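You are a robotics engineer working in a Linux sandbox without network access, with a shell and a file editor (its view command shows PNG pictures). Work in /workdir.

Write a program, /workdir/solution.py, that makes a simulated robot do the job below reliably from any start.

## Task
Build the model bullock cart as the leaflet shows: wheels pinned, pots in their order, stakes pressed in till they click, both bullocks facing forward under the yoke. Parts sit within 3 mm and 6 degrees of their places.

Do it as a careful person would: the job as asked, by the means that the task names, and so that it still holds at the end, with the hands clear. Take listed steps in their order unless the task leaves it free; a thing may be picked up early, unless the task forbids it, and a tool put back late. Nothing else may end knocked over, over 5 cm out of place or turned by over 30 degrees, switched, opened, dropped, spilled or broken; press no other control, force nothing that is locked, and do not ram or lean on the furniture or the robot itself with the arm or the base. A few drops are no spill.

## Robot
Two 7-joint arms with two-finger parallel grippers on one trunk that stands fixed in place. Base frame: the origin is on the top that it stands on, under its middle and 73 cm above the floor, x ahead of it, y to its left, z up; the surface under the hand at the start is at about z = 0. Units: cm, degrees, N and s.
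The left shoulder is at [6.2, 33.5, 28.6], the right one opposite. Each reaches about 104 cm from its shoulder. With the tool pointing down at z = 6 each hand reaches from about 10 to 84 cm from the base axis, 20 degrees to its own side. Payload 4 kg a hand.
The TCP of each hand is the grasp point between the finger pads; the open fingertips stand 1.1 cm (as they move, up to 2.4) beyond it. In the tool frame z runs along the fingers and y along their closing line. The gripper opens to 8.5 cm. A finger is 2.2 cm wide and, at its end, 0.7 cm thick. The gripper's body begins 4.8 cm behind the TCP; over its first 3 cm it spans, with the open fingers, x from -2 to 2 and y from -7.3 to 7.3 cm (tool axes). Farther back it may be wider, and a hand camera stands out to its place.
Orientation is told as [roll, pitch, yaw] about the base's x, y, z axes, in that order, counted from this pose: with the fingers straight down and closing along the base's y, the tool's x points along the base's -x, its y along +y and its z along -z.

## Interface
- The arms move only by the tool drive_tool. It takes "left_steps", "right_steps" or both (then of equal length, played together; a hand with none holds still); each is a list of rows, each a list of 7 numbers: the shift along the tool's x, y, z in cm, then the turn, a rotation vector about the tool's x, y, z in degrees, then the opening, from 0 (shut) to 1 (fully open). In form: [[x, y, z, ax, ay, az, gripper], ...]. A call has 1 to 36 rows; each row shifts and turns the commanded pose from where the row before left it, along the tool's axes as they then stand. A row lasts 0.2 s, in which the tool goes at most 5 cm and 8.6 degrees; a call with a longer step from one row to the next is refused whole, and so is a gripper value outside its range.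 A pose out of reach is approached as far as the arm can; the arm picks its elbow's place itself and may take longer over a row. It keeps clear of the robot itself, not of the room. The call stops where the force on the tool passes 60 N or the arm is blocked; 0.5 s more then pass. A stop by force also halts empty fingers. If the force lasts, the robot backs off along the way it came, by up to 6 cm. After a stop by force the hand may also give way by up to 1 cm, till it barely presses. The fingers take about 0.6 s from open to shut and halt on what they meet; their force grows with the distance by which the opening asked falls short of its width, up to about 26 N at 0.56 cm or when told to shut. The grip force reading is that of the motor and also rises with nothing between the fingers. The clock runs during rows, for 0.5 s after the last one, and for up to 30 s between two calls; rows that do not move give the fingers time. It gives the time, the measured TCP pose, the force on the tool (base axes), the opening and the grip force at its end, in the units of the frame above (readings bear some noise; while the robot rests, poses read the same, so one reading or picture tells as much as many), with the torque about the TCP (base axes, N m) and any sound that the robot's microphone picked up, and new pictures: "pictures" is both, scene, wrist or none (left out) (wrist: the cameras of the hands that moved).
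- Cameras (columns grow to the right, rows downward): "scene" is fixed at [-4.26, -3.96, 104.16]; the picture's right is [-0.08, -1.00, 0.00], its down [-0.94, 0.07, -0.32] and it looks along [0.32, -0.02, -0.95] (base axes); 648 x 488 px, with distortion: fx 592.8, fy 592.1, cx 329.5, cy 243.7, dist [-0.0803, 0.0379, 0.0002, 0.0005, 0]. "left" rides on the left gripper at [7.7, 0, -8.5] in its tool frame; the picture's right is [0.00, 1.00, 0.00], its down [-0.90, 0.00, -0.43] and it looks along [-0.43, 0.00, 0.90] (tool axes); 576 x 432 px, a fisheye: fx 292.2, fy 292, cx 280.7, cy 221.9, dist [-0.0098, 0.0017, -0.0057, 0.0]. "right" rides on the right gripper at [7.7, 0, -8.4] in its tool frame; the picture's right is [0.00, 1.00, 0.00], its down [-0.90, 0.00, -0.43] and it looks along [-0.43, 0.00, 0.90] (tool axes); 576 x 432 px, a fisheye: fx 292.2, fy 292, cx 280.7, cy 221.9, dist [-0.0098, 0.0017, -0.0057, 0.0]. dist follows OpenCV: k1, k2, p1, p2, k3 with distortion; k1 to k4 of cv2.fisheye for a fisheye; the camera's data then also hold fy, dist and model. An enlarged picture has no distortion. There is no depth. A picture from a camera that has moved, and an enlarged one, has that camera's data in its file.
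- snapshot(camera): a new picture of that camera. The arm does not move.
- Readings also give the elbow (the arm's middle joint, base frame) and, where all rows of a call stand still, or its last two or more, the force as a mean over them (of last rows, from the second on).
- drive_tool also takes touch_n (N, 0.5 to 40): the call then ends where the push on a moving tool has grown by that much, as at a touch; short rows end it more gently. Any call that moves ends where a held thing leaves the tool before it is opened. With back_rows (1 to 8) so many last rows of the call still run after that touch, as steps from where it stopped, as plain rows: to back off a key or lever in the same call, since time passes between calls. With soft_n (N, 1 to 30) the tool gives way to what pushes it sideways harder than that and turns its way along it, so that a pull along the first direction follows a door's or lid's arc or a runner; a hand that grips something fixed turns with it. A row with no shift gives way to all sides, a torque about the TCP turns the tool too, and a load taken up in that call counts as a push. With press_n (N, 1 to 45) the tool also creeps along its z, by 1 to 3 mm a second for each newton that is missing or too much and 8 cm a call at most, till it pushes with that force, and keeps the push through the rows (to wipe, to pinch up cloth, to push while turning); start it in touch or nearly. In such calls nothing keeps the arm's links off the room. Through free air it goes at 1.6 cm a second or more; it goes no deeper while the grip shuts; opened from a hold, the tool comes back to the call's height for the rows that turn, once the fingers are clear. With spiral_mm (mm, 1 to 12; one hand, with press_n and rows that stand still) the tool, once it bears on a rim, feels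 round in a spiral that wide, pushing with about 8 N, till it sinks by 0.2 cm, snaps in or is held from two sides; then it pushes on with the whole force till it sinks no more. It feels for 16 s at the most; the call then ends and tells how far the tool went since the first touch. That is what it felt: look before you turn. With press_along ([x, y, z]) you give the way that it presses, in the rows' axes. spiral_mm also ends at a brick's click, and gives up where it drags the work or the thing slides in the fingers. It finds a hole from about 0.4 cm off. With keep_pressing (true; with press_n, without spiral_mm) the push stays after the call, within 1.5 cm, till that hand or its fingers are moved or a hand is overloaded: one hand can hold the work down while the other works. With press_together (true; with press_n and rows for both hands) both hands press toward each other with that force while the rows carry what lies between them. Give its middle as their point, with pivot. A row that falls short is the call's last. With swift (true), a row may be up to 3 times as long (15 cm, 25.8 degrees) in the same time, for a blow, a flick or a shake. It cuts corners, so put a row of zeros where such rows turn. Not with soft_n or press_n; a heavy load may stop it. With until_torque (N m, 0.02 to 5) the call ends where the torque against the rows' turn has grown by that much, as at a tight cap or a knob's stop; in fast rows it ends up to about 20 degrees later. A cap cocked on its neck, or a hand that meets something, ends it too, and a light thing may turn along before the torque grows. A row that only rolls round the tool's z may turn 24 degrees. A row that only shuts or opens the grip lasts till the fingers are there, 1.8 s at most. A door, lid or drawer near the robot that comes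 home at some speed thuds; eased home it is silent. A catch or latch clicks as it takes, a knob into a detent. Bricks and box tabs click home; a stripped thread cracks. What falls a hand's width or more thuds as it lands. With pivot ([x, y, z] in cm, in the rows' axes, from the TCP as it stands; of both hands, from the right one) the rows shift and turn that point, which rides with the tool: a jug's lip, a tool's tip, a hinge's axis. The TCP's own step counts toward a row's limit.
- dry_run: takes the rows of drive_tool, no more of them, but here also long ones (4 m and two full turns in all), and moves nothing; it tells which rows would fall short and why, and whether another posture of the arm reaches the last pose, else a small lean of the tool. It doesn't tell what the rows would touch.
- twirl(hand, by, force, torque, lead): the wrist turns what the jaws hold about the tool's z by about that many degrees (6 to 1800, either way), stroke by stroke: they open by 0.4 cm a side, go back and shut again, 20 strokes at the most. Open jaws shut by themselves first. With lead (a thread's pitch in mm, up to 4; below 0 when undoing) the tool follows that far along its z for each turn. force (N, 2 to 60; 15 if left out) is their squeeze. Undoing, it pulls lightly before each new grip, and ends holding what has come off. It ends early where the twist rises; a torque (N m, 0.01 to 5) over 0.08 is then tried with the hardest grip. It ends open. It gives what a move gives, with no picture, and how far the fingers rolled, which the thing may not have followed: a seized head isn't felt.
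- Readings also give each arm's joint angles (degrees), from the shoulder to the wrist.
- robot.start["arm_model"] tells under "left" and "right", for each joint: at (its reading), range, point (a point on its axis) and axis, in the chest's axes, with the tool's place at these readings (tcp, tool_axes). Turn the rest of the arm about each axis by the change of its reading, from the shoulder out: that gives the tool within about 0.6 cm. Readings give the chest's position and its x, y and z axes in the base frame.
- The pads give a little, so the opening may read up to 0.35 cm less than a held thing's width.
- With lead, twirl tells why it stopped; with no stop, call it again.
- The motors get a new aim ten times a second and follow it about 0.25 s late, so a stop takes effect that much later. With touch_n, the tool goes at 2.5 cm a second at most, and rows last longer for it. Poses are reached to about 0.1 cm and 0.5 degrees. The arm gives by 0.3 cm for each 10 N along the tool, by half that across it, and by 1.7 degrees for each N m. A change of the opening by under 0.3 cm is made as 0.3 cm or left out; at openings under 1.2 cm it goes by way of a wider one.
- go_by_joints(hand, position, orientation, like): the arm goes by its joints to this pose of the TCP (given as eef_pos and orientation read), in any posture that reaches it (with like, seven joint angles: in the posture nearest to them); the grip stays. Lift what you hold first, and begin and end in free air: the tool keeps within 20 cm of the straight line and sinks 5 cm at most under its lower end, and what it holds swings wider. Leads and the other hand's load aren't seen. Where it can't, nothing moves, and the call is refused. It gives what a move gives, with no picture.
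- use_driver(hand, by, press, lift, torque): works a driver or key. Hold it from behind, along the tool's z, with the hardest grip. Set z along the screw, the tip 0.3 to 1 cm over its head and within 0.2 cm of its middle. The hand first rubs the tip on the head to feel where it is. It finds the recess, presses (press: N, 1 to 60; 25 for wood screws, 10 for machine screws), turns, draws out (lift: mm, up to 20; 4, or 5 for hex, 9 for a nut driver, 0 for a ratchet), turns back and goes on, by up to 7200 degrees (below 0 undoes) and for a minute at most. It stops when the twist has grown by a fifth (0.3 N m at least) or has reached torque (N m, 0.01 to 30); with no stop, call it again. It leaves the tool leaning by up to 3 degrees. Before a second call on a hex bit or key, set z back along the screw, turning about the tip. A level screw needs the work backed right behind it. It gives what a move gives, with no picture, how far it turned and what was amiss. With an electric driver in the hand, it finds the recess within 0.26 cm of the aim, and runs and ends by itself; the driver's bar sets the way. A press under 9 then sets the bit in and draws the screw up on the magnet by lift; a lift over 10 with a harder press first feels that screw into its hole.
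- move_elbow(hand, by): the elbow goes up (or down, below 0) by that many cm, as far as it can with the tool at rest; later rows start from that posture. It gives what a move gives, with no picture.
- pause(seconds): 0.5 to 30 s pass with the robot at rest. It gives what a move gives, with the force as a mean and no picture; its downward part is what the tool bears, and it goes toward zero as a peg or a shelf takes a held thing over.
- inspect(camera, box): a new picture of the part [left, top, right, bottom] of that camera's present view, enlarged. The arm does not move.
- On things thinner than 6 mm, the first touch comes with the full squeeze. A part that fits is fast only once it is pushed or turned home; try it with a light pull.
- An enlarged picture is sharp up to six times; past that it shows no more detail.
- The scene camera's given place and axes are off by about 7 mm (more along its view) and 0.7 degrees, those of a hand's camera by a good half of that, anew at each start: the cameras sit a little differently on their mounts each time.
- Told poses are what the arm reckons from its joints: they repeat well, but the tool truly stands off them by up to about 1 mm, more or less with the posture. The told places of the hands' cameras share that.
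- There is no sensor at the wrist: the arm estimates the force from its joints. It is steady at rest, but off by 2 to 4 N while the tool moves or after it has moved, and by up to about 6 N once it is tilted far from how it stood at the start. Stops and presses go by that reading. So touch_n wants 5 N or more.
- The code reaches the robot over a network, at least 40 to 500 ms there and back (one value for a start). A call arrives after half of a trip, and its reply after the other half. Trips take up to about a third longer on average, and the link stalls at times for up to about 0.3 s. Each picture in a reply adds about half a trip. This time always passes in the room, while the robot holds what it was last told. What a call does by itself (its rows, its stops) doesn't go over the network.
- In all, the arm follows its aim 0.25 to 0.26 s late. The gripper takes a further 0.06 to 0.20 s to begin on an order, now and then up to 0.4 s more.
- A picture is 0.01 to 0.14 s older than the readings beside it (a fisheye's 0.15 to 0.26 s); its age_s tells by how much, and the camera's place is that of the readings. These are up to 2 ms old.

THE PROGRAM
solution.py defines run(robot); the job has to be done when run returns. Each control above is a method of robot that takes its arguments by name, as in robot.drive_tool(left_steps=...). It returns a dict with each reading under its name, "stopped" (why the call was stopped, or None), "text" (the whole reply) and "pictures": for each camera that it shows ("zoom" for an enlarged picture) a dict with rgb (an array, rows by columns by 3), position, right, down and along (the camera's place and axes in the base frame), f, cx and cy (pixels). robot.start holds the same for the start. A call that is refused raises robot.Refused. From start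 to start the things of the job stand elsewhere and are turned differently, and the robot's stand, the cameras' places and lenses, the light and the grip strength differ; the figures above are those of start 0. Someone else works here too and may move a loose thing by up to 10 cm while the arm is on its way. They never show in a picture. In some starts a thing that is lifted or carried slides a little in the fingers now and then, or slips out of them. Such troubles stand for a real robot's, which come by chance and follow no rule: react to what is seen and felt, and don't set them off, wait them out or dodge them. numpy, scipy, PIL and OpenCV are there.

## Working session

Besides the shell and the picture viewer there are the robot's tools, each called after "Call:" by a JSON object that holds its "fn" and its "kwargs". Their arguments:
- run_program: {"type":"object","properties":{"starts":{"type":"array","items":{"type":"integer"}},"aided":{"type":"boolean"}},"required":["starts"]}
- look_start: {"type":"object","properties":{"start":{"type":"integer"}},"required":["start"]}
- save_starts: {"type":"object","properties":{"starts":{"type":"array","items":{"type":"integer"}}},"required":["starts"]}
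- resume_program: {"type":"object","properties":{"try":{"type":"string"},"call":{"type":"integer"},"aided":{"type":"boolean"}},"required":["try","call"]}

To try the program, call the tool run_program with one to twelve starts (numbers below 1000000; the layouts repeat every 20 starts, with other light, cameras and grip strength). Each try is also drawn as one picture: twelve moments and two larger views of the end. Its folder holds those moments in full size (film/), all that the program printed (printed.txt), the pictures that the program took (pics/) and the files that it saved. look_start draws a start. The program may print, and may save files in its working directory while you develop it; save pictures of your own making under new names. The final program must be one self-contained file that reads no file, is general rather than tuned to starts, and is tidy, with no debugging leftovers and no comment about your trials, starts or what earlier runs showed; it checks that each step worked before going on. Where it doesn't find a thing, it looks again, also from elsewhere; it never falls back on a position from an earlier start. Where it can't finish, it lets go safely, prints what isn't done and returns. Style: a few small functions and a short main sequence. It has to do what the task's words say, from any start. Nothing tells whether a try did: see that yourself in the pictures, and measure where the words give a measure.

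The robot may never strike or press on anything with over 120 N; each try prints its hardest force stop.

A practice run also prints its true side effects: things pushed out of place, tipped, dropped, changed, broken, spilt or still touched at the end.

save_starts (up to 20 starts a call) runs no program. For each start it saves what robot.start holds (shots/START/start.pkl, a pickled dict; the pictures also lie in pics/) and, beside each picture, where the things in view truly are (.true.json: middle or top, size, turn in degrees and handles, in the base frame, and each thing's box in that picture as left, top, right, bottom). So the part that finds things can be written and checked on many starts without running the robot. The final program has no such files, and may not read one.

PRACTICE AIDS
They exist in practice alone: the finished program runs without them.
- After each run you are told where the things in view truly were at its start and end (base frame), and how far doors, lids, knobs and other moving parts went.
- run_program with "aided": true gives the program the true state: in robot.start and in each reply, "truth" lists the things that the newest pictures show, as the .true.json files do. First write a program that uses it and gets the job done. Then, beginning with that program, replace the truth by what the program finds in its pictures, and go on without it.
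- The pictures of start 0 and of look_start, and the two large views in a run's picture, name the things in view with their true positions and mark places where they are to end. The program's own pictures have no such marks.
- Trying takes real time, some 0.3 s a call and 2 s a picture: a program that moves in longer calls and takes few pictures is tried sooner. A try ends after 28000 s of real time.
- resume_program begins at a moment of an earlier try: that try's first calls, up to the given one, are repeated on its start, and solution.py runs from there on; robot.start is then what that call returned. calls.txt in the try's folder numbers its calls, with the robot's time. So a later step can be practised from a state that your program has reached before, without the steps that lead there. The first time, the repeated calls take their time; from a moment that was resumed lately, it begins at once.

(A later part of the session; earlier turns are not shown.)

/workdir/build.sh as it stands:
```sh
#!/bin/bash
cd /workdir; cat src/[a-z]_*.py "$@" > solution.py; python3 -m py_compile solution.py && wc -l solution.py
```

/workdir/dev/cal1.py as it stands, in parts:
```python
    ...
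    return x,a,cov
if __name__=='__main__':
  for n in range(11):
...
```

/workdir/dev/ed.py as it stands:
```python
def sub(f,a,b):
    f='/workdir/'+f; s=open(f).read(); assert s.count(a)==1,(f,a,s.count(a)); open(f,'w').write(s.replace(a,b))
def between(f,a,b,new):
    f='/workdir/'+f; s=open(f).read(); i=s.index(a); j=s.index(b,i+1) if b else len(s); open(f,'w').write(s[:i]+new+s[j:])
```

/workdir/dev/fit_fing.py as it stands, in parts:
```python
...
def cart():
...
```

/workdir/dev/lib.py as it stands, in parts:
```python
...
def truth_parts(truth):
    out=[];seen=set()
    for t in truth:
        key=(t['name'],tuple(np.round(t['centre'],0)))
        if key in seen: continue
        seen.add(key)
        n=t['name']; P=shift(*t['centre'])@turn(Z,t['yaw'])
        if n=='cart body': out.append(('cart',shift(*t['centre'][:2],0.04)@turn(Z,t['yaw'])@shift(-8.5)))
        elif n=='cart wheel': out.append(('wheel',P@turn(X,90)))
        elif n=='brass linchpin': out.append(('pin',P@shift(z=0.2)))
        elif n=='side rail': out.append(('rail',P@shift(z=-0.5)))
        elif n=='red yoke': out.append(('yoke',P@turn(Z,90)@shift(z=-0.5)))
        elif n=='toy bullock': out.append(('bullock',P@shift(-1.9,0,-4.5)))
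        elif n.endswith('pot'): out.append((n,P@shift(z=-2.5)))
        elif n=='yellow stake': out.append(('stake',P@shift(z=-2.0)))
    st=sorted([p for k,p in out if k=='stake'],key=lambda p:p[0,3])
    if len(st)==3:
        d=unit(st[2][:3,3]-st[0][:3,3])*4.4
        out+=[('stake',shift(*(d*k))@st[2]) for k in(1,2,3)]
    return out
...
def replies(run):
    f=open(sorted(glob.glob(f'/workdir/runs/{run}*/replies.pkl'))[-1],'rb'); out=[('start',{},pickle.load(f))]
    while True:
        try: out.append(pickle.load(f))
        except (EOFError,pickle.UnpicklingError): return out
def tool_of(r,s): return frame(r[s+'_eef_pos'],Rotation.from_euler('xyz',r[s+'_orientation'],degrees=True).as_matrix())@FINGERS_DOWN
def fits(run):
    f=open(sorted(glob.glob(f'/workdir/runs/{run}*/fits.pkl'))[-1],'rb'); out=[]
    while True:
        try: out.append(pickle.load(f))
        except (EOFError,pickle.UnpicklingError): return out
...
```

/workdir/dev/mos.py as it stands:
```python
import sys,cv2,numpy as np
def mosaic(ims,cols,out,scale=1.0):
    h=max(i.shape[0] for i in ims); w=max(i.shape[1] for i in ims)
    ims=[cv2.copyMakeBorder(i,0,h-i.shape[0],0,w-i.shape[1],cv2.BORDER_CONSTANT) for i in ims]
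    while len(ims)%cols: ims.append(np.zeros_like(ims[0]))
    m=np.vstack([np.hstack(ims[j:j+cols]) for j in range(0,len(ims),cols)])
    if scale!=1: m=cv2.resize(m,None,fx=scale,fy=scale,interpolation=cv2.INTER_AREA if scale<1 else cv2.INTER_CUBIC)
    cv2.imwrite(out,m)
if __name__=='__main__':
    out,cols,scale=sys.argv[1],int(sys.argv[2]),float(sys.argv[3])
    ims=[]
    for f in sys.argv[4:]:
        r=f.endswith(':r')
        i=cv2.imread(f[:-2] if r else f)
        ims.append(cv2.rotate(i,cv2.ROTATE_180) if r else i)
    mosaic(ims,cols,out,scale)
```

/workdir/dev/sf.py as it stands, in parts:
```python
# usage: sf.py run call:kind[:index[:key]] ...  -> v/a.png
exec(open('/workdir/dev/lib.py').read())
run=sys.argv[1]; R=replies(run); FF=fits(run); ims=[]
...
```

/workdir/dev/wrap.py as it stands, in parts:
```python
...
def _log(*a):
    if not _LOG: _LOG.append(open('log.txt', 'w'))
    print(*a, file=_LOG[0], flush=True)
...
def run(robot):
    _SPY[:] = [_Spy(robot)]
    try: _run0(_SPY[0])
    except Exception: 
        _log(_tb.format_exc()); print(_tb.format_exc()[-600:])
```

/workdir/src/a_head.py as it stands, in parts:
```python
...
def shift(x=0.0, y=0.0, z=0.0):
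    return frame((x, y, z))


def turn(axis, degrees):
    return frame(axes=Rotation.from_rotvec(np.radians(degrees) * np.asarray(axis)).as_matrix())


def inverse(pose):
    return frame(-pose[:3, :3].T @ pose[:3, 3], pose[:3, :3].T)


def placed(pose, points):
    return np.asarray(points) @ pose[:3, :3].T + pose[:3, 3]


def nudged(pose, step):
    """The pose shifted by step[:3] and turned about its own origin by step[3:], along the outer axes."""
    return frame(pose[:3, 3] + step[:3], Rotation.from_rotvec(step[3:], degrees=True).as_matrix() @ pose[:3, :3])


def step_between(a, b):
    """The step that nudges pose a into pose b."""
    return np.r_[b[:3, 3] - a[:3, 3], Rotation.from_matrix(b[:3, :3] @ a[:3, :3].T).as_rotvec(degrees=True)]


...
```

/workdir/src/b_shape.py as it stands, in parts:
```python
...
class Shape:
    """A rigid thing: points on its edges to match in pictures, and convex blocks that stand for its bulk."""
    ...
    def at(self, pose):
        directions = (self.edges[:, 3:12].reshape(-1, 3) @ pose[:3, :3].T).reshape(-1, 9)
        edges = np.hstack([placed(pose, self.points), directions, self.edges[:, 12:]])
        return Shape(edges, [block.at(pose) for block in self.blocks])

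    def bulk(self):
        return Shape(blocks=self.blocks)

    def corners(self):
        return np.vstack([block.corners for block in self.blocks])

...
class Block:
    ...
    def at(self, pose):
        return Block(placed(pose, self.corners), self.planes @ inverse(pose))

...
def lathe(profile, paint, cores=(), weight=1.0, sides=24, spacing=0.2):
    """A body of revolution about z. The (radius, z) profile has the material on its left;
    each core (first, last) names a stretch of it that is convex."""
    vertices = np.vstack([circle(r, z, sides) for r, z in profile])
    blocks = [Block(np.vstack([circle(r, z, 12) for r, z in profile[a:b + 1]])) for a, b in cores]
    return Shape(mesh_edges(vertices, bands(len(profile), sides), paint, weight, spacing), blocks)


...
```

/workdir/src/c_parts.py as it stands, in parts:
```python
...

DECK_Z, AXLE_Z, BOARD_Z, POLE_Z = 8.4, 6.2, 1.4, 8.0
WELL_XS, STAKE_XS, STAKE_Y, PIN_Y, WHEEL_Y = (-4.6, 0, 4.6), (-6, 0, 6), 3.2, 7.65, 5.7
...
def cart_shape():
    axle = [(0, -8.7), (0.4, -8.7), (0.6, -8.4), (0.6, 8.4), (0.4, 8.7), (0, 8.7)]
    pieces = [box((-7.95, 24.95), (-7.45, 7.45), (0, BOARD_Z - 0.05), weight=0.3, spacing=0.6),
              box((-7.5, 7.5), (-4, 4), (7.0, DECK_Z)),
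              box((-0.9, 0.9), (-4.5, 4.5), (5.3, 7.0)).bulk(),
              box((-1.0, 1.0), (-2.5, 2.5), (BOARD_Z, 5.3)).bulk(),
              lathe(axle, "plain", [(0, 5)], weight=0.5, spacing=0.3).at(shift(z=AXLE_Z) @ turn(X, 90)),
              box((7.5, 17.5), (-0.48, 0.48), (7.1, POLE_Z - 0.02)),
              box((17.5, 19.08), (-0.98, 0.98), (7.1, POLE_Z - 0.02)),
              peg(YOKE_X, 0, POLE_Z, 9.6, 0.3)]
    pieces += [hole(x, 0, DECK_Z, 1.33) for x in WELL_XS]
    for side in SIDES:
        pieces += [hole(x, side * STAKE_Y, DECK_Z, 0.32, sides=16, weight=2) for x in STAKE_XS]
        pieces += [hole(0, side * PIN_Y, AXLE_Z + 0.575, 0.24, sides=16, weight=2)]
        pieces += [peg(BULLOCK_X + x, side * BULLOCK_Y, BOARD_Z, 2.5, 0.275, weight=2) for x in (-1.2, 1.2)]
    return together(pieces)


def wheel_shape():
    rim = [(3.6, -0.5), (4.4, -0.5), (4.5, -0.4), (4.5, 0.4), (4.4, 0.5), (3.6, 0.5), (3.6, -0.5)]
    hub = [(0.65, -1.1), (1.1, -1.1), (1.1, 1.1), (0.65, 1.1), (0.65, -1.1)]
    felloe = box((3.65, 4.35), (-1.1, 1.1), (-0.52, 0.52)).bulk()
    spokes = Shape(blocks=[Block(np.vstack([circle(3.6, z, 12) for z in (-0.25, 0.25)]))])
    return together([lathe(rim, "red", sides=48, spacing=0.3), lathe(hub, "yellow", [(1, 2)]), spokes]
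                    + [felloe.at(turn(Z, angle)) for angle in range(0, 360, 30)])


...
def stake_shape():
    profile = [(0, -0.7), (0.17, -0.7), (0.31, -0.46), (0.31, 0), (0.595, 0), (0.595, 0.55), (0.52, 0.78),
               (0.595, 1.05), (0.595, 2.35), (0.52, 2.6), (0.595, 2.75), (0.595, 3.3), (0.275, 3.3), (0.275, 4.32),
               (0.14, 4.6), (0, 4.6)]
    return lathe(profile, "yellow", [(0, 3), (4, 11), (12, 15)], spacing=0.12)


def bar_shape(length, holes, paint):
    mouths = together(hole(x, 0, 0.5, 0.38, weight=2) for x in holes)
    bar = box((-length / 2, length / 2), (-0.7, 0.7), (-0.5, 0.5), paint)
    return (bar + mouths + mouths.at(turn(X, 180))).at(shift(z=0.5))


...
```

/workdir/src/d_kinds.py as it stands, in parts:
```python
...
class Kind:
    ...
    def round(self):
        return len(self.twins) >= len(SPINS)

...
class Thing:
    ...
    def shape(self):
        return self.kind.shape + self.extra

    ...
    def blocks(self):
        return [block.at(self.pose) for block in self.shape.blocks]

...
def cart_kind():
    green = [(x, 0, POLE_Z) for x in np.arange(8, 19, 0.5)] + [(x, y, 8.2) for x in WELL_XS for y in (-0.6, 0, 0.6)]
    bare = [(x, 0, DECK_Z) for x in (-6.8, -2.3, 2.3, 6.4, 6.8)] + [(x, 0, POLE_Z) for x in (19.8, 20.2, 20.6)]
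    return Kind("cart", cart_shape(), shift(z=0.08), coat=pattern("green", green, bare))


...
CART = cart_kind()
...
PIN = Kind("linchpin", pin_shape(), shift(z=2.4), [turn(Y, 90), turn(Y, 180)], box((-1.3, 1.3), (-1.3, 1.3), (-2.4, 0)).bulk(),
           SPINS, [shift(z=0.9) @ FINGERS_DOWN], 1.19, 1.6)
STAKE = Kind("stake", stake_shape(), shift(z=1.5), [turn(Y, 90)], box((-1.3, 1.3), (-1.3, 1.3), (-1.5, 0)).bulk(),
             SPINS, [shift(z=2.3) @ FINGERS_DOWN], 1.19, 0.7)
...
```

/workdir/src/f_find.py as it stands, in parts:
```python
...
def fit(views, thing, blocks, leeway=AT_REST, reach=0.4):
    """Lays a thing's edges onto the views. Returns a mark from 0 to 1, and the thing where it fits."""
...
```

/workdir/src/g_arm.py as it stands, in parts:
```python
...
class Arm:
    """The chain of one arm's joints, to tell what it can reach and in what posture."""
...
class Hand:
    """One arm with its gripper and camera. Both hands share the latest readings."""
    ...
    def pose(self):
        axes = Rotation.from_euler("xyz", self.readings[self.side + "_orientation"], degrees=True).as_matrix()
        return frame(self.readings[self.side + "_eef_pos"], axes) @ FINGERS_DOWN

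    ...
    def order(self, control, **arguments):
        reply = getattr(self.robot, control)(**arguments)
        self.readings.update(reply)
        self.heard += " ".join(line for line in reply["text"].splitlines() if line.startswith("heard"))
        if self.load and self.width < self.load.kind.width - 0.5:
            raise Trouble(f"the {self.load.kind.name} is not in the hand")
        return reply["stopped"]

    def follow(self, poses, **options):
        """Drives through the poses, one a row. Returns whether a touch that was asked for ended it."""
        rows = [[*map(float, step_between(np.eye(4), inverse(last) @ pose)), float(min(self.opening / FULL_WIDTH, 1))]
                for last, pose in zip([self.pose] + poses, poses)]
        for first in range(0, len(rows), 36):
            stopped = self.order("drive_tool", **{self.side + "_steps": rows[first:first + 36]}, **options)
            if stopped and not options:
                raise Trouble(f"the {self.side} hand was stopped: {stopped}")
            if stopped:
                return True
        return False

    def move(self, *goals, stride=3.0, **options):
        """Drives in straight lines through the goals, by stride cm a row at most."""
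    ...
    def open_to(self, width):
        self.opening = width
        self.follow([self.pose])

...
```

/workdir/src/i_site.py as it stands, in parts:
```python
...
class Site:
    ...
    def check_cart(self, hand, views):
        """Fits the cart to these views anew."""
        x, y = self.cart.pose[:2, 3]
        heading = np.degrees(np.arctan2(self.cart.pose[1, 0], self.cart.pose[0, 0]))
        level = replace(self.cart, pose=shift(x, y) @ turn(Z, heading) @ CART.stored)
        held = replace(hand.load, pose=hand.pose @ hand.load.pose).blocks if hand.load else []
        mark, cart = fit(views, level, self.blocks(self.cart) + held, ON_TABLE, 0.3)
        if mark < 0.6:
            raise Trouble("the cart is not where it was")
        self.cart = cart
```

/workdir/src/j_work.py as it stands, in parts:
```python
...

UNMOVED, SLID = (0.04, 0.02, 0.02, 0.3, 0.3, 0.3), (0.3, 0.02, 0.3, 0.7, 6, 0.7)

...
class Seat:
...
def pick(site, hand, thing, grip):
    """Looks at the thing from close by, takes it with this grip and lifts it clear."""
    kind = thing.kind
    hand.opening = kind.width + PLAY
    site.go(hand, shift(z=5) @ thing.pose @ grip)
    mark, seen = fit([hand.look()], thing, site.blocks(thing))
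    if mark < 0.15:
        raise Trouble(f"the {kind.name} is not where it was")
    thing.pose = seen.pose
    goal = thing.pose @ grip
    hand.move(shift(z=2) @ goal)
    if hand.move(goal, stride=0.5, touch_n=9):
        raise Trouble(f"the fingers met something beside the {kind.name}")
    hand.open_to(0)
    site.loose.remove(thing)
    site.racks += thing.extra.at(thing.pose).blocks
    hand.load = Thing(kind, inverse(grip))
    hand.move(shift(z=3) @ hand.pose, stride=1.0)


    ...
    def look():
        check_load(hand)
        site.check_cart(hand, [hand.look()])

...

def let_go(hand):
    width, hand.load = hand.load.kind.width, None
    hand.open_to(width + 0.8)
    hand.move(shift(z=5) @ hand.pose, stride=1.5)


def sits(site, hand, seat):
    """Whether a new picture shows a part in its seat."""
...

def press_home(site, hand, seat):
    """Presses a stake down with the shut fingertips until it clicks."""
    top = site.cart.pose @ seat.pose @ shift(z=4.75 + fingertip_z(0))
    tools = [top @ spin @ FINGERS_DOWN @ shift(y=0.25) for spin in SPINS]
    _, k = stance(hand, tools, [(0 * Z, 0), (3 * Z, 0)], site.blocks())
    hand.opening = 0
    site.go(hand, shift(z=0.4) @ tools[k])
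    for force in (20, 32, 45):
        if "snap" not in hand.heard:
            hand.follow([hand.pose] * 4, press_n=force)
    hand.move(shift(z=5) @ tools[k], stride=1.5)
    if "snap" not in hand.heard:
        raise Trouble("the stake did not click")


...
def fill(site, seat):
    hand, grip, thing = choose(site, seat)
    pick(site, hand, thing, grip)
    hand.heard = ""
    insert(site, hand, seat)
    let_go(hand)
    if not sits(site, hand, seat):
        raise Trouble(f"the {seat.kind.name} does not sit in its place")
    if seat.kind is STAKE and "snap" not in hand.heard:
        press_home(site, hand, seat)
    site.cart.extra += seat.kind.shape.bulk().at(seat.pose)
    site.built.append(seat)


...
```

View /workdir/v/a.png

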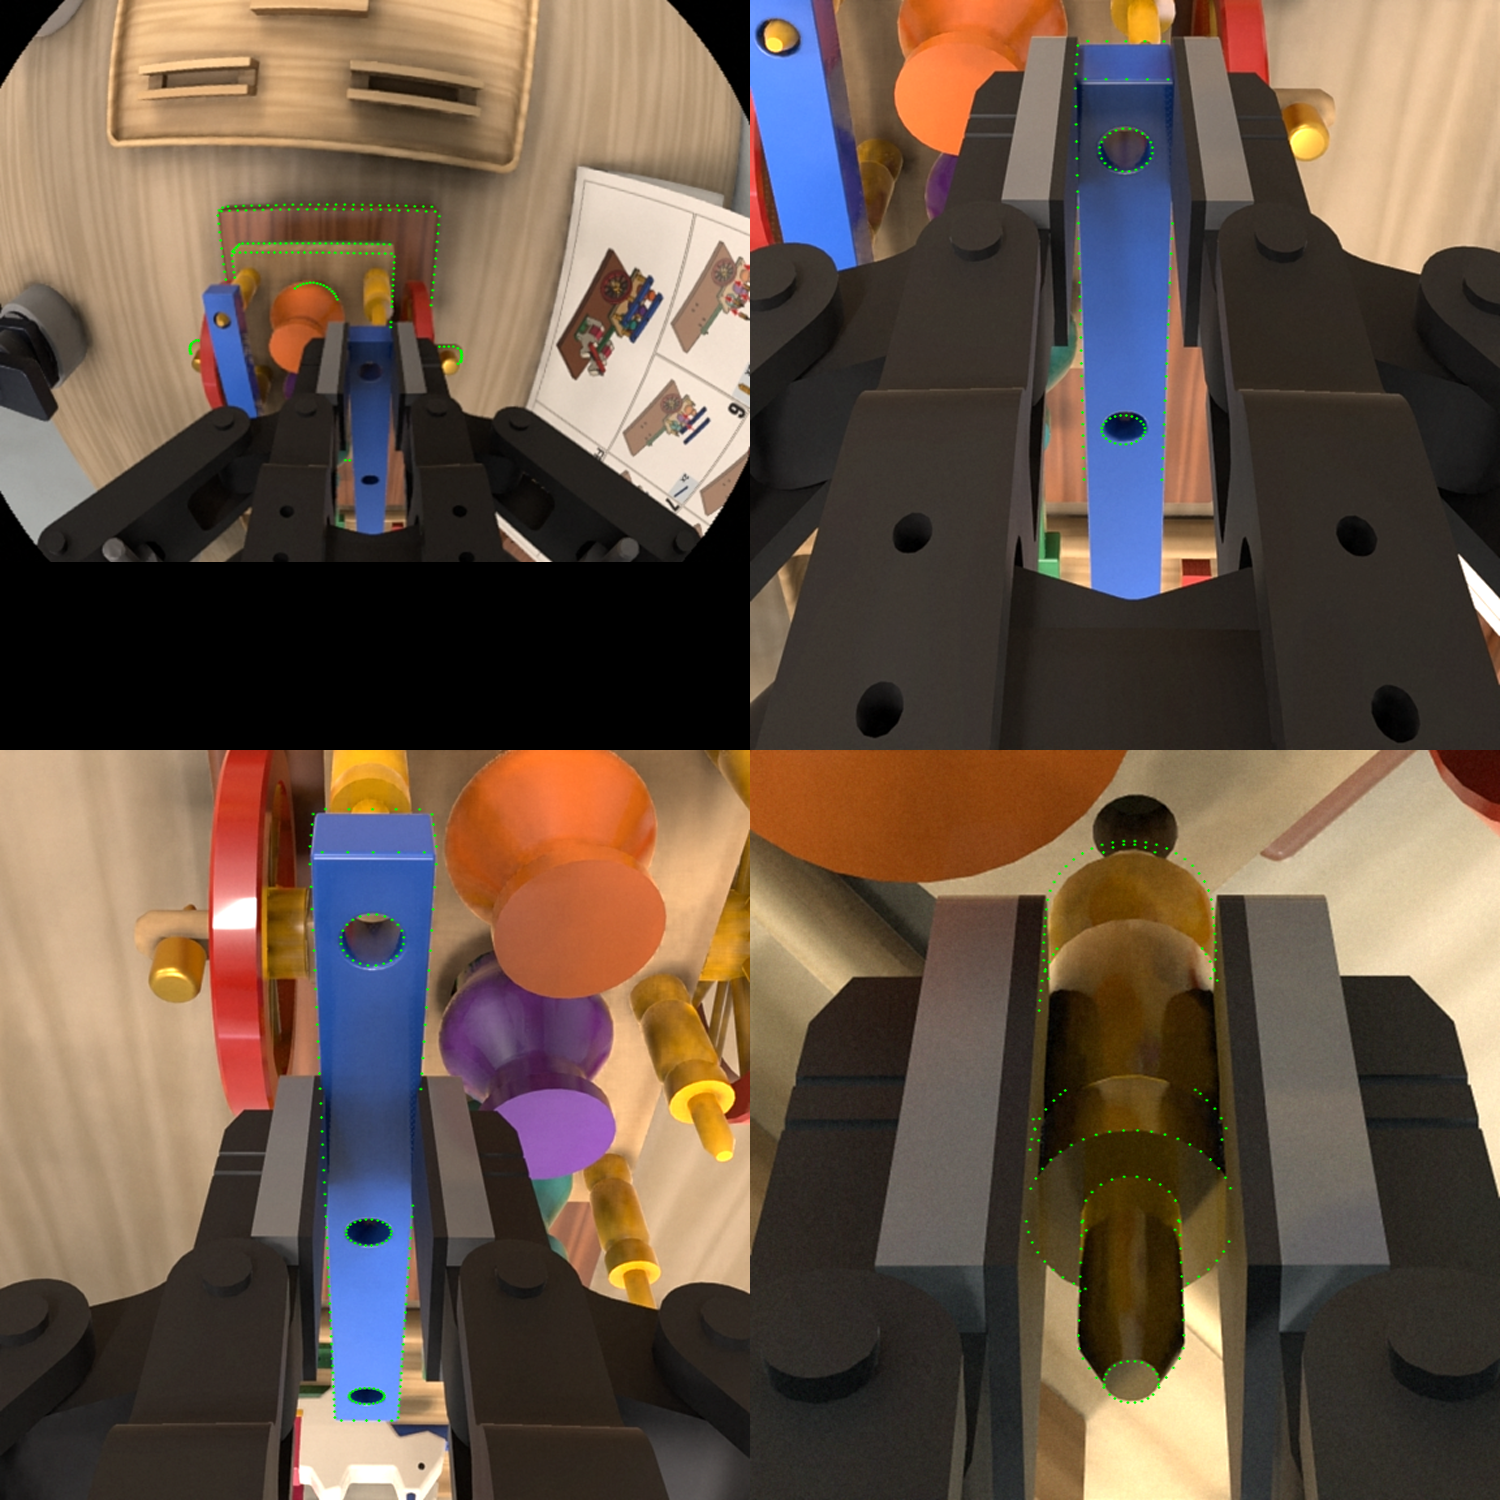

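```bash
cd /workdir && cat > dev/inhand.py <<'EOF'
exec(open('/workdir/dev/lib.py').read())
NAME={'wheel':'cart wheel','linchpin':'brass linchpin','stake':'yellow stake','rail':'side rail','yoke':'red yoke','bullock':'toy bullock'}
MID={'wheel':(0,0,0),'linchpin':(0,0,-.2),'stake':(0,0,1.95),'rail':(0,0,.5),'yoke':(0,0,.5),'bullock':(1.93,0,4.53)}
def held_truth(R,call,side,kind,pose):
    mid=np.array(MID.get(kind,(0,0,2.5))); out=[]
    lo=hi=call
    w=R[call][2][side+'_width']
    while abs(R[lo-1][2][side+'_width']-w)<0.15: lo-=1
    while hi+1<len(R) and abs(R[hi+1][2][side+'_width']-w)<0.15 and 'touch_n' not in R[hi+1][1]: hi+=1
    for i in range(lo,hi+1):
        T=tool_of(R[i][2],side)
        for t in R[i][2].get('truth',[]):
            if t['name']==NAME.get(kind,kind) and R[i][0]=='drive_tool':
                p=placed(inverse(T),t['centre'])
                if np.linalg.norm(p-placed(pose,mid))<1.5: out.append(p)
    return np.array(out),mid
if __name__=='__main__':
  for run in sys.argv[1:]:
    R=replies(run); FF=fits(run); seen=set()
    for k,F in enumerate(FF):
        if R[F['call']][0]!='inspect' or F['call'] in seen or F['kind']=='cart': continue
        seen.add(F['call']); side=R[F['call']][1]['camera']
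        tr,mid=held_truth(R,F['call'],side,F['kind'],F['before'])
        if len(tr) and F['call']-3 not in seen: print(F['call'],F['kind'][:6],len(tr),'sd',tr.std(0),'prior-truth',placed(F['before'],mid)-tr.mean(0),'slid-truth',placed(FF[k+1]['after'],mid)-tr.mean(0),'pitch %.1f'%step_between(F['before'],FF[k+1]['after'])[4],'marks %.2f %.2f'%(F['mark'],FF[k+1]['mark']))
EOF
python3 dev/inhand.py 012_start0 012_start1; python3 - <<'EOF'
exec(open('/workdir/dev/lib.py').read())
for run in('012_start0','012_start1'):
    R=replies(run); seen={}
    for n,a,r in R[-60:]:
        for t in r.get('truth',[]):
            if t['centre'][2]>6: seen[(t['name'],round(t['centre'][0]/2),round(t['centre'][1]/2))]=t
    print([(t['name'][-5:],t['foot_top_z'],t['tilt']) for t in seen.values() if t['centre'][2]<12.6])
EOF
```

```text
[('wheel', [0.7, 11.9], 17), ('chpin', [5.3, 8.2], 7), ('wheel', [1.7, 10.9], 1), ('chpin', [5.3, 8.2], 7), ('e pot', [7.7, 12.7], 0), ('e pot', [7.7, 12.7], 0), ('l pot', [7.7, 12.7], 0), ('stake', [7.8, 13.1], 0), ('stake', [7.8, 13.1], 0), ('stake', [7.8, 13.1], 0), (' rail', [11.8, 12.8], 0)]
[('wheel', [0.8, 11.8], 16), ('chpin', [5.3, 8.2], 7), ('wheel', [1.8, 10.8], 0), ('chpin', [5.3, 8.2], 4), ('e pot', [7.7, 12.7], 0), ('e pot', [7.7, 12.7], 0), ('l pot', [7.7, 12.7], 0), ('stake', [7.8, 13.1], 0), ('stake', [7.8, 13.1], 0), ('stake', [7.8, 13.1], 0), ('stake', [7.8, 13.1], 0)]Traceback (most recent call last):
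  File "/workdir/dev/inhand.py", line 23, in <module>
    tr,mid=held_truth(R,F['call'],side,F['kind'],F['before'])
           ~~~~~~~~~~^^^^^^^^^^^^^^^^^^^^^^^^^^^^^^^^^^^^^^^^
  File "/workdir/dev/inhand.py", line 7, in held_truth
    w=R[call][2][side+'_width']
      ~~~~~~~~~~^^^^^^^^^^^^^^^
KeyError: 'left_width'
```

```bash
cd /workdir && python3 - <<'EOF'
exec(open('/workdir/dev/ed.py').read())
sub('dev/lib.py','''        try: out.append(pickle.load(f))
        except (EOFError,pickle.UnpicklingError): return out
def tool_of''','''        try: n,a,r=pickle.load(f)
        except (EOFError,pickle.UnpicklingError): return out
        out.append((n,a,{**{k:v for k,v in out[-1][2].items() if k.startswith(('left_','right_'))},**r}))
def tool_of''')
EOF
python3 dev/inhand.py 012_start0 012_start1
```

```text
76 wheel 6 sd [0.03 0.02 0.04] prior-truth [ 0.1  -0.02 -0.07] slid-truth [-0.05  0.    0.09] pitch 0.0 marks 0.42 0.54
98 wheel 6 sd [0.02 0.03 0.03] prior-truth [ 0.02 -0.02  0.04] slid-truth [-0.04  0.    0.11] pitch 0.0 marks 0.56 0.59
120 linchp 6 sd [0.03 0.03 0.03] prior-truth [-0.    0.01 -0.03] slid-truth [ 0.    0.02 -0.21] pitch 6.1 marks 0.74 0.37
141 linchp 6 sd [0.03 0.04 0.03] prior-truth [ 0.16  0.   -0.15] slid-truth [ 0.08  0.01 -0.36] pitch 6.3 marks 0.68 0.32
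149 linchp 9 sd [0.03 0.04 0.03] prior-truth [ 0.15  0.03 -0.14] slid-truth [-0.01  0.   -0.02] pitch -4.1 marks 0.22 0.40
168 orange 6 sd [0.02 0.01 0.03] prior-truth [-0.02  0.05 -0.05] slid-truth [ 0.02  0.06 -0.04] pitch -0.1 marks 0.45 0.45
188 purple 6 sd [0.02 0.01 0.02] prior-truth [ 0.06 -0.04 -0.04] slid-truth [ 0.02 -0.01  0.01] pitch -0.1 marks 0.48 0.48
208 teal p 6 sd [0.03 0.02 0.02] prior-truth [ 0.07 -0.01 -0.02] slid-truth [ 0.02  0.01 -0.  ] pitch 0.0 marks 0.54 0.54
307 stake 6 sd [0.02 0.02 0.02] prior-truth [ 0.07 -0.02 -0.01] slid-truth [-0.03  0.    0.08] pitch -1.2 marks 0.28 0.30
332 stake 6 sd [0.02 0.03 0.03] prior-truth [ 0.11 -0.01  0.05] slid-truth [0.02 0.01 0.07] pitch -0.2 marks 0.34 0.32
357 stake 6 sd [0.03 0.03 0.03] prior-truth [-0.02 -0.01 -0.02] slid-truth [-0.08  0.01  0.15] pitch -1.6 marks 0.54 0.57
384 rail 6 sd [0.01 0.03 0.02] prior-truth [-0.02  0.03 -0.02] slid-truth [-0.08  0.04  0.12] pitch -0.5 marks 0.77 0.80
404 rail 4 sd [0.02 0.03 0.03] prior-truth [ 0.03 -0.04 -0.07] slid-truth [-0.12  0.02  0.13] pitch -0.2 marks 0.43 0.68
76 wheel 6 sd [0.02 0.03 0.03] prior-truth [ 0.16 -0.01  0.01] slid-truth [-0.06 -0.    0.19] pitch 0.0 marks 0.50 0.60
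98 wheel 6 sd [0.02 0.02 0.03] prior-truth [ 0.02 -0.03  0.04] slid-truth [-0.06 -0.01  0.1 ] pitch 0.0 marks 0.51 0.52
120 linchp 6 sd [0.03 0.04 0.03] prior-truth [-0.   -0.    0.05] slid-truth [-0.    0.02  0.1 ] pitch 0.8 marks 0.74 0.76
140 linchp 6 sd [0.05 0.03 0.03] prior-truth [0.08 0.02 0.05] slid-truth [-0.01  0.04  0.08] pitch 0.8 marks 0.77 0.79
162 orange 6 sd [0.03 0.02 0.03] prior-truth [ 0.02 -0.02 -0.04] slid-truth [ 0.02  0.   -0.04] pitch -0.0 marks 0.37 0.37
182 purple 6 sd [0.03 0.03 0.01] prior-truth [0.05 0.03 0.03] slid-truth [ 0.05  0.04 -0.04] pitch -0.7 marks 0.45 0.50
202 teal p 6 sd [0.01 0.03 0.02] prior-truth [-0.05  0.02 -0.03] slid-truth [-0.    0.03  0.  ] pitch 0.3 marks 0.51 0.51
301 stake 6 sd [0.03 0.04 0.04] prior-truth [ 0.1  -0.02 -0.06] slid-truth [-0.03  0.    0.07] pitch -0.7 marks 0.30 0.34
326 stake 6 sd [0.03 0.04 0.03] prior-truth [ 0.02 -0.    0.03] slid-truth [-0.02  0.02  0.08] pitch -0.3 marks 0.29 0.31
351 stake 6 sd [0.03 0.02 0.04] prior-truth [ 0.07 -0.02 -0.05] slid-truth [-0.11  0.    0.13] pitch -1.8 marks 0.32 0.35
378 rail 4 sd [0.03 0.04 0.03] prior-truth [ 0.05  0.   -0.07] slid-truth [-0.03  0.03  0.09] pitch -0.4 marks 0.84 0.87
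```

```bash
cd /workdir && sed -n '/== fill linchpin/,/== fill orange/p' runs/012_start0/log.txt | grep "#1[2-3]" | cut -c1-130 | head -16; cat > dev/t4.py <<'EOF'


def run(robot):
    np.set_printoptions(precision=2, suppress=True)
    readings = dict(robot.start)
    if 'arm_model' not in readings:
        Arm.__init__ = lambda *a: None
    hand = Hand(robot, 'left', readings); hand.opening = 0
    def tilt():
        t = [t for t in readings['truth'] if t['name'] == 'brass linchpin' and t['centre'][2] > 5][0]
        c = [t for t in readings['truth'] if t['name'] == 'cart body'][0]
        return t['tilt']
    readings['truth'] = robot.snapshot(camera='left')['truth']
    base = hand.pose
    print('held', tilt(), base[:3, 3])
    hand.open_to(2.0); print('open', tilt())
    for w in (1.25, 0):
        row = []
        for dy in (0, 0.05, 0.1, 0.15, 0.1, 0.05, 0, -0.05, -0.1, -0.15, -0.1, -0.05, 0):
            hand.move(shift(y=dy) @ base); y = hand.pose[1, 3] - base[1, 3]
            hand.open_to(w); a = tilt(); ww = hand.width
            hand.open_to(2.0); b = tilt(); hand.order('pause', seconds=2)
            row.append(f'{y:.2f}:{a},{b},{tilt()}')
        print(w, ww, ' '.join(row))
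EOF
./build.sh dev/t4.py
```

```text
   #120 inspect left 
   #121 snapshot left 
   #122 l 4r  [22.08  3.33 11.91] [  0.  -15.    0.4] F [ 1.5 -0.3  2.9] w 1.12 
   #123 inspect left 
   #124 snapshot left 
   #125 l 1r  [22.09  3.34 11.57] [  0.4 -15.1  -0.1] F [1.4 0.6 2.1] w 1.12 
   #126 l 8r {'touch_n': 8} [22.11  3.31  9.97] [  0.4 -15.    0.5] F [-1.1  1.6  2.5] w 1.12 stopped in row 8 (left hand): the fo
   #127 l 2r {'touch_n': 12} [22.1   3.32  9.96] [ -0.1 -15.2   0.2] F [-1.6  2.8  9.8] w 1.12 
   #128 l 1r  [22.1   3.32  9.96] [ -0.1 -15.2   0.2] F [-0.3  1.5  2. ] w 2.03 
   #129 l 4r  [22.12  3.35 14.68] [ -0.2 -14.8   0.1] F [1.9 0.1 0.4] w 2.03 
   #130 snapshot left 
   #131 l 1r  [22.12  3.35 14.69] [ -0.2 -14.8   0.1] F [1.9 0.  0.4] w 2.52 
   #132 l 27r  [27.64 25.44 14.86] [   0.   -15.  -179.7] F [-0.5 -0.3  0.5] w 2.52 
   #133 l 2r  [27.67 25.38 10.3 ] [   0.   -15.1 -179.8] F [ 0.5 -0.4  0.7] w 2.52 
   #134 snapshot left 
   #135 l 1r  [27.65 25.56  7.31] [  0.  -15.  179.7] F [-0.4 -0.6  0.8] w 2.52 
1210 solution.py
```

Call:
{"fn": "resume_program", "kwargs": {"try": "012_start0", "call": 126, "aided": true}}

```text
start 0: the program ran to its end; ended at 396 s after 106 calls; force stops 0; side effects: none; picture: runs/013_start0/film.png
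truly, at the start (base frame, cm): cart body middle [30.3, -5.1, 4.8], turned -90.0 degrees; cart wheel middle [21.7, 20.5, 5.1], turned -5.0 degrees; brass linchpin middle [27.0, 25.5, 2.2], turned -5.0 degrees; side rail middle [26.8, -42.2, 1.1], turned 0.0 degrees; toy bullock middle [25.4, -33.4, 5.1], turned 0.0 degrees; cart wheel middle [35.7, 19.2, 5.1], turned -5.0 degrees; brass linchpin middle [31.4, 25.1, 2.2], turned -5.0 degrees; side rail middle [26.8, -38.0, 1.1], turned 0.0 degrees; toy bullock middle [25.4, -28.2, 5.1], turned 0.0 degrees; orange pot middle [42.3, -29.0, 3.1], turned 0.0 degrees; purple pot middle [42.3, -41.4, 3.1], turned 0.0 degrees; teal pot middle [42.3, -35.2, 3.1], turned 0.0 degrees; red yoke middle [37.4, -32.7, 1.1], turned 0.0 degrees; yellow stake middle [18.9, 33.0, 3.5], turned -5.0 degrees; yellow stake middle [23.3, 32.6, 3.5], turned -5.0 degrees; yellow stake middle [27.6, 32.2, 3.5], turned -5.0 degrees
truly, at the end (base frame, cm): cart body middle [30.3, -5.1, 4.8], turned -90.0 degrees; cart wheel middle [35.9, 3.5, 6.3], turned -90.0 degrees; brass linchpin middle [27.0, 25.5, 2.2], turned -5.0 degrees; side rail middle [26.8, -42.2, 1.1], turned 0.0 degrees; toy bullock middle [25.4, -33.4, 5.1], turned 0.0 degrees; cart wheel middle [24.5, 3.4, 6.3], turned -90.0 degrees; brass linchpin middle [22.5, 3.3, 6.7], turned 173.0 degrees; side rail middle [26.8, -38.0, 1.1], turned 0.0 degrees; toy bullock middle [25.4, -28.2, 5.1], turned 0.0 degrees; orange pot middle [42.3, -29.0, 3.1], turned 0.0 degrees; purple pot middle [42.3, -41.4, 3.1], turned 0.0 degrees; teal pot middle [42.3, -35.2, 3.1], turned 0.0 degrees; red yoke middle [37.4, -32.7, 1.1], turned 0.0 degrees; yellow stake middle [18.9, 33.0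, 3.5], turned -5.0 degrees; yellow stake middle [23.3, 32.6, 3.5], turned -5.0 degrees; yellow stake middle [27.6, 32.2, 3.5], turned -5.0 degrees
held 2 [22.11  3.32  9.95]
open 7
1.25 1.24 -0.01:3,7,7 0.10:3,3,3 0.09:3,3,3 0.09:6,6,6 0.08:3,6,6 0.11:5,5,5 -0.01:2,4,4 -0.05:6,6,6 -0.05:7,7,7 -0.11:7,7,7 -0.11:7,7,7 -0.11:7,7,7 0.02:3,6,6
0 1.12 0.02:0,6,6 0.02:1,7,7 0.11:3,4,4 0.12:3,4,4 0.08:4,5,5 0.03:2,4,4 0.03:2,3,3 -0.05:6,5,5 -0.15:7,7,7 -0.05:6,6,6 -0.09:5,7,7 0.00:1,7,7 -0.10:4,7,7
```

```bash
cd /workdir && python3 - <<'EOF'
exec(open('/workdir/dev/ed.py').read())
sub('src/c_parts.py','= 8.4, 6.2, 1.4, 8.0','= 8.5, 6.3, 1.5, 8.1')
sub('src/c_parts.py','(0, BOARD_Z - 0.05), weight','(0.08, BOARD_Z - 0.05), weight')
sub('src/c_parts.py','(7.0, DECK_Z)','(7.1, DECK_Z)')
sub('src/c_parts.py','(5.3, 7.0)','(5.4, 7.1)'); sub('src/c_parts.py','(BOARD_Z, 5.3)','(BOARD_Z, 5.4)')
sub('src/c_parts.py','(-0.48, 0.48), (7.1, POLE_Z - 0.02)','(-0.48, 0.48), (7.2, POLE_Z)')
sub('src/c_parts.py','(-0.98, 0.98), (7.1, POLE_Z - 0.02)','(-0.98, 0.98), (7.2, POLE_Z)')
sub('src/c_parts.py','POLE_Z, 9.6, 0.3','POLE_Z, 9.7, 0.3'); sub('src/c_parts.py','BOARD_Z, 2.5, 0.275','BOARD_Z, 2.6, 0.275')
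sub('src/c_parts.py','(-0.7, 0.7), (-0.5, 0.5), paint','(-0.692, 0.692), (-0.5, 0.5), paint')
sub('src/c_parts.py','[(3.6, -0.5), (4.4, -0.5), (4.5, -0.4), (4.5, 0.4), (4.4, 0.5), (3.6, 0.5), (3.6, -0.5)]','[(3.6, -0.495), (4.4, -0.495), (4.49, -0.4), (4.49, 0.4), (4.4, 0.495), (3.6, 0.495), (3.6, -0.495)]')
between('src/c_parts.py','    profile = [(0, -0.7)','    return lathe(profile, "yellow", [(0, 3), (4, 11)','''    profile = [(0, -0.7), (0.17, -0.7), (0.31, -0.46), (0.31, 0), (0.59, 0.03), (0.59, 0.55), (0.52, 0.78),
               (0.59, 1.05), (0.59, 2.35), (0.52, 2.6), (0.59, 2.75), (0.59, 3.3), (0.275, 3.3), (0.275, 4.32),
               (0.14, 4.6), (0, 4.6)]
''')
sub('src/d_kinds.py','shift(z=0.08), coat','np.eye(4), coat'); sub('src/d_kinds.py','(x, y, 8.2)','(x, y, 8.3)')
sub('src/i_site.py',' @ turn(Z, heading) @ CART.stored)',' @ turn(Z, heading))')
sub('src/i_site.py','if mark < 0.6:','if mark < 0.5:')
sub('src/b_shape.py','''    def bulk(self):''','''    def plain(self, weight):
        """The same shape without its paint, and with edges that count so much."""
        return Shape(self.edges * np.r_[np.ones(12), 0, weight], self.blocks)

    def bulk(self):''')
sub('src/j_work.py','seat.kind.shape.bulk().at(seat.pose)','seat.kind.shape.plain(0.5 if seat.kind is STAKE else 0.2).at(seat.pose)')
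sub('src/j_work.py','(0.04, 0.02, 0.02, 0.3, 0.3, 0.3)','(0.1, 0.02, 0.004, 0.3, 0.1, 0.3)')
sub('src/j_work.py','''    hand.load = Thing(kind, inverse(grip))
''','''    off_centre = step_between(inverse(grip), inverse(hand.pose) @ thing.pose)
    hand.load = Thing(kind, nudged(inverse(grip), off_centre * [1, 0, 1, 0, 1, 0]))
''')
between('src/j_work.py','def let_go(','def press_home(','''def misfit(site, hand, seat):
    """How far the part lies from its seat in an enlarged picture: (shift, turn), or None if it is not seen there."""
    site.check_cart(hand, [hand.look()])
    home = site.cart.pose @ seat.pose
    view = hand.look(placed(home, seat.kind.shape.corners()))
    mark, seen = fit([view], Thing(seat.kind, home), site.blocks(), (0.1, 0.1, 0.05, 3, 3, 3), 0.3)
    return step_between(home, seen.pose) if mark > 0.1 else None


def let_go(site, hand, seat):
    """Opens the jaws, and grips the part anew for as long as it comes to rest askew."""
    kind, hand.load = seat.kind, None
    for attempt in range(10):
        hand.open_to(kind.width + 0.8)
        error = misfit(site, hand, seat)
        if error is None or kind is not PIN or abs(error[3:] @ hand.pose[:3, 0]) < 4.7:
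            break
        across = hand.pose[:3, 1]
        middle = placed(site.cart.pose, seat.pose[:3, 3]) - 0.4 * error[:3]
        for _ in range(3):
            if abs((middle - hand.pose[:3, 3]) @ across) > 0.03:
                hand.move(hand.pose @ shift(y=(middle - hand.pose[:3, 3]) @ across))
        hand.open_to(kind.width + 0.06)
    hand.move(shift(z=5) @ hand.pose, stride=1.5)
    return error is not None and np.linalg.norm(error[:3]) < 0.3


''')
sub('src/j_work.py','''    let_go(hand)
    if not sits(site, hand, seat):''','''    if not let_go(site, hand, seat):''')
sub('dev/wrap.py',"_log(_tb.format_exc()); print(_tb.format_exc()[-600:])","_log(_tb.format_exc()); print(_tb.format_exc().splitlines()[-1])")
EOF
cat > dev/events.py <<'EOF'
# truth changes, and seated state at the end
exec(open('/workdir/dev/lib.py').read())
for run in sys.argv[1:]:
  for d in sorted(glob.glob(f'/workdir/runs/{run}*'),key=lambda d:(d[:17],len(d),d)):
    run=d.split('/')[-1]+'/../'+d.split('/')[-1]; 
    f=open(d+'/log.txt').read(); fills=[l for l in f.splitlines() if l.startswith('== fill')]
    print(d.split('/')[-1],len(fills),fills[-1][8:] if fills else '', '|', f.splitlines()[-2][-70:] if 'Traceback' in f else 'done')
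EOF
./build.sh dev/wrap.py
```

```text
1256 solution.py
```

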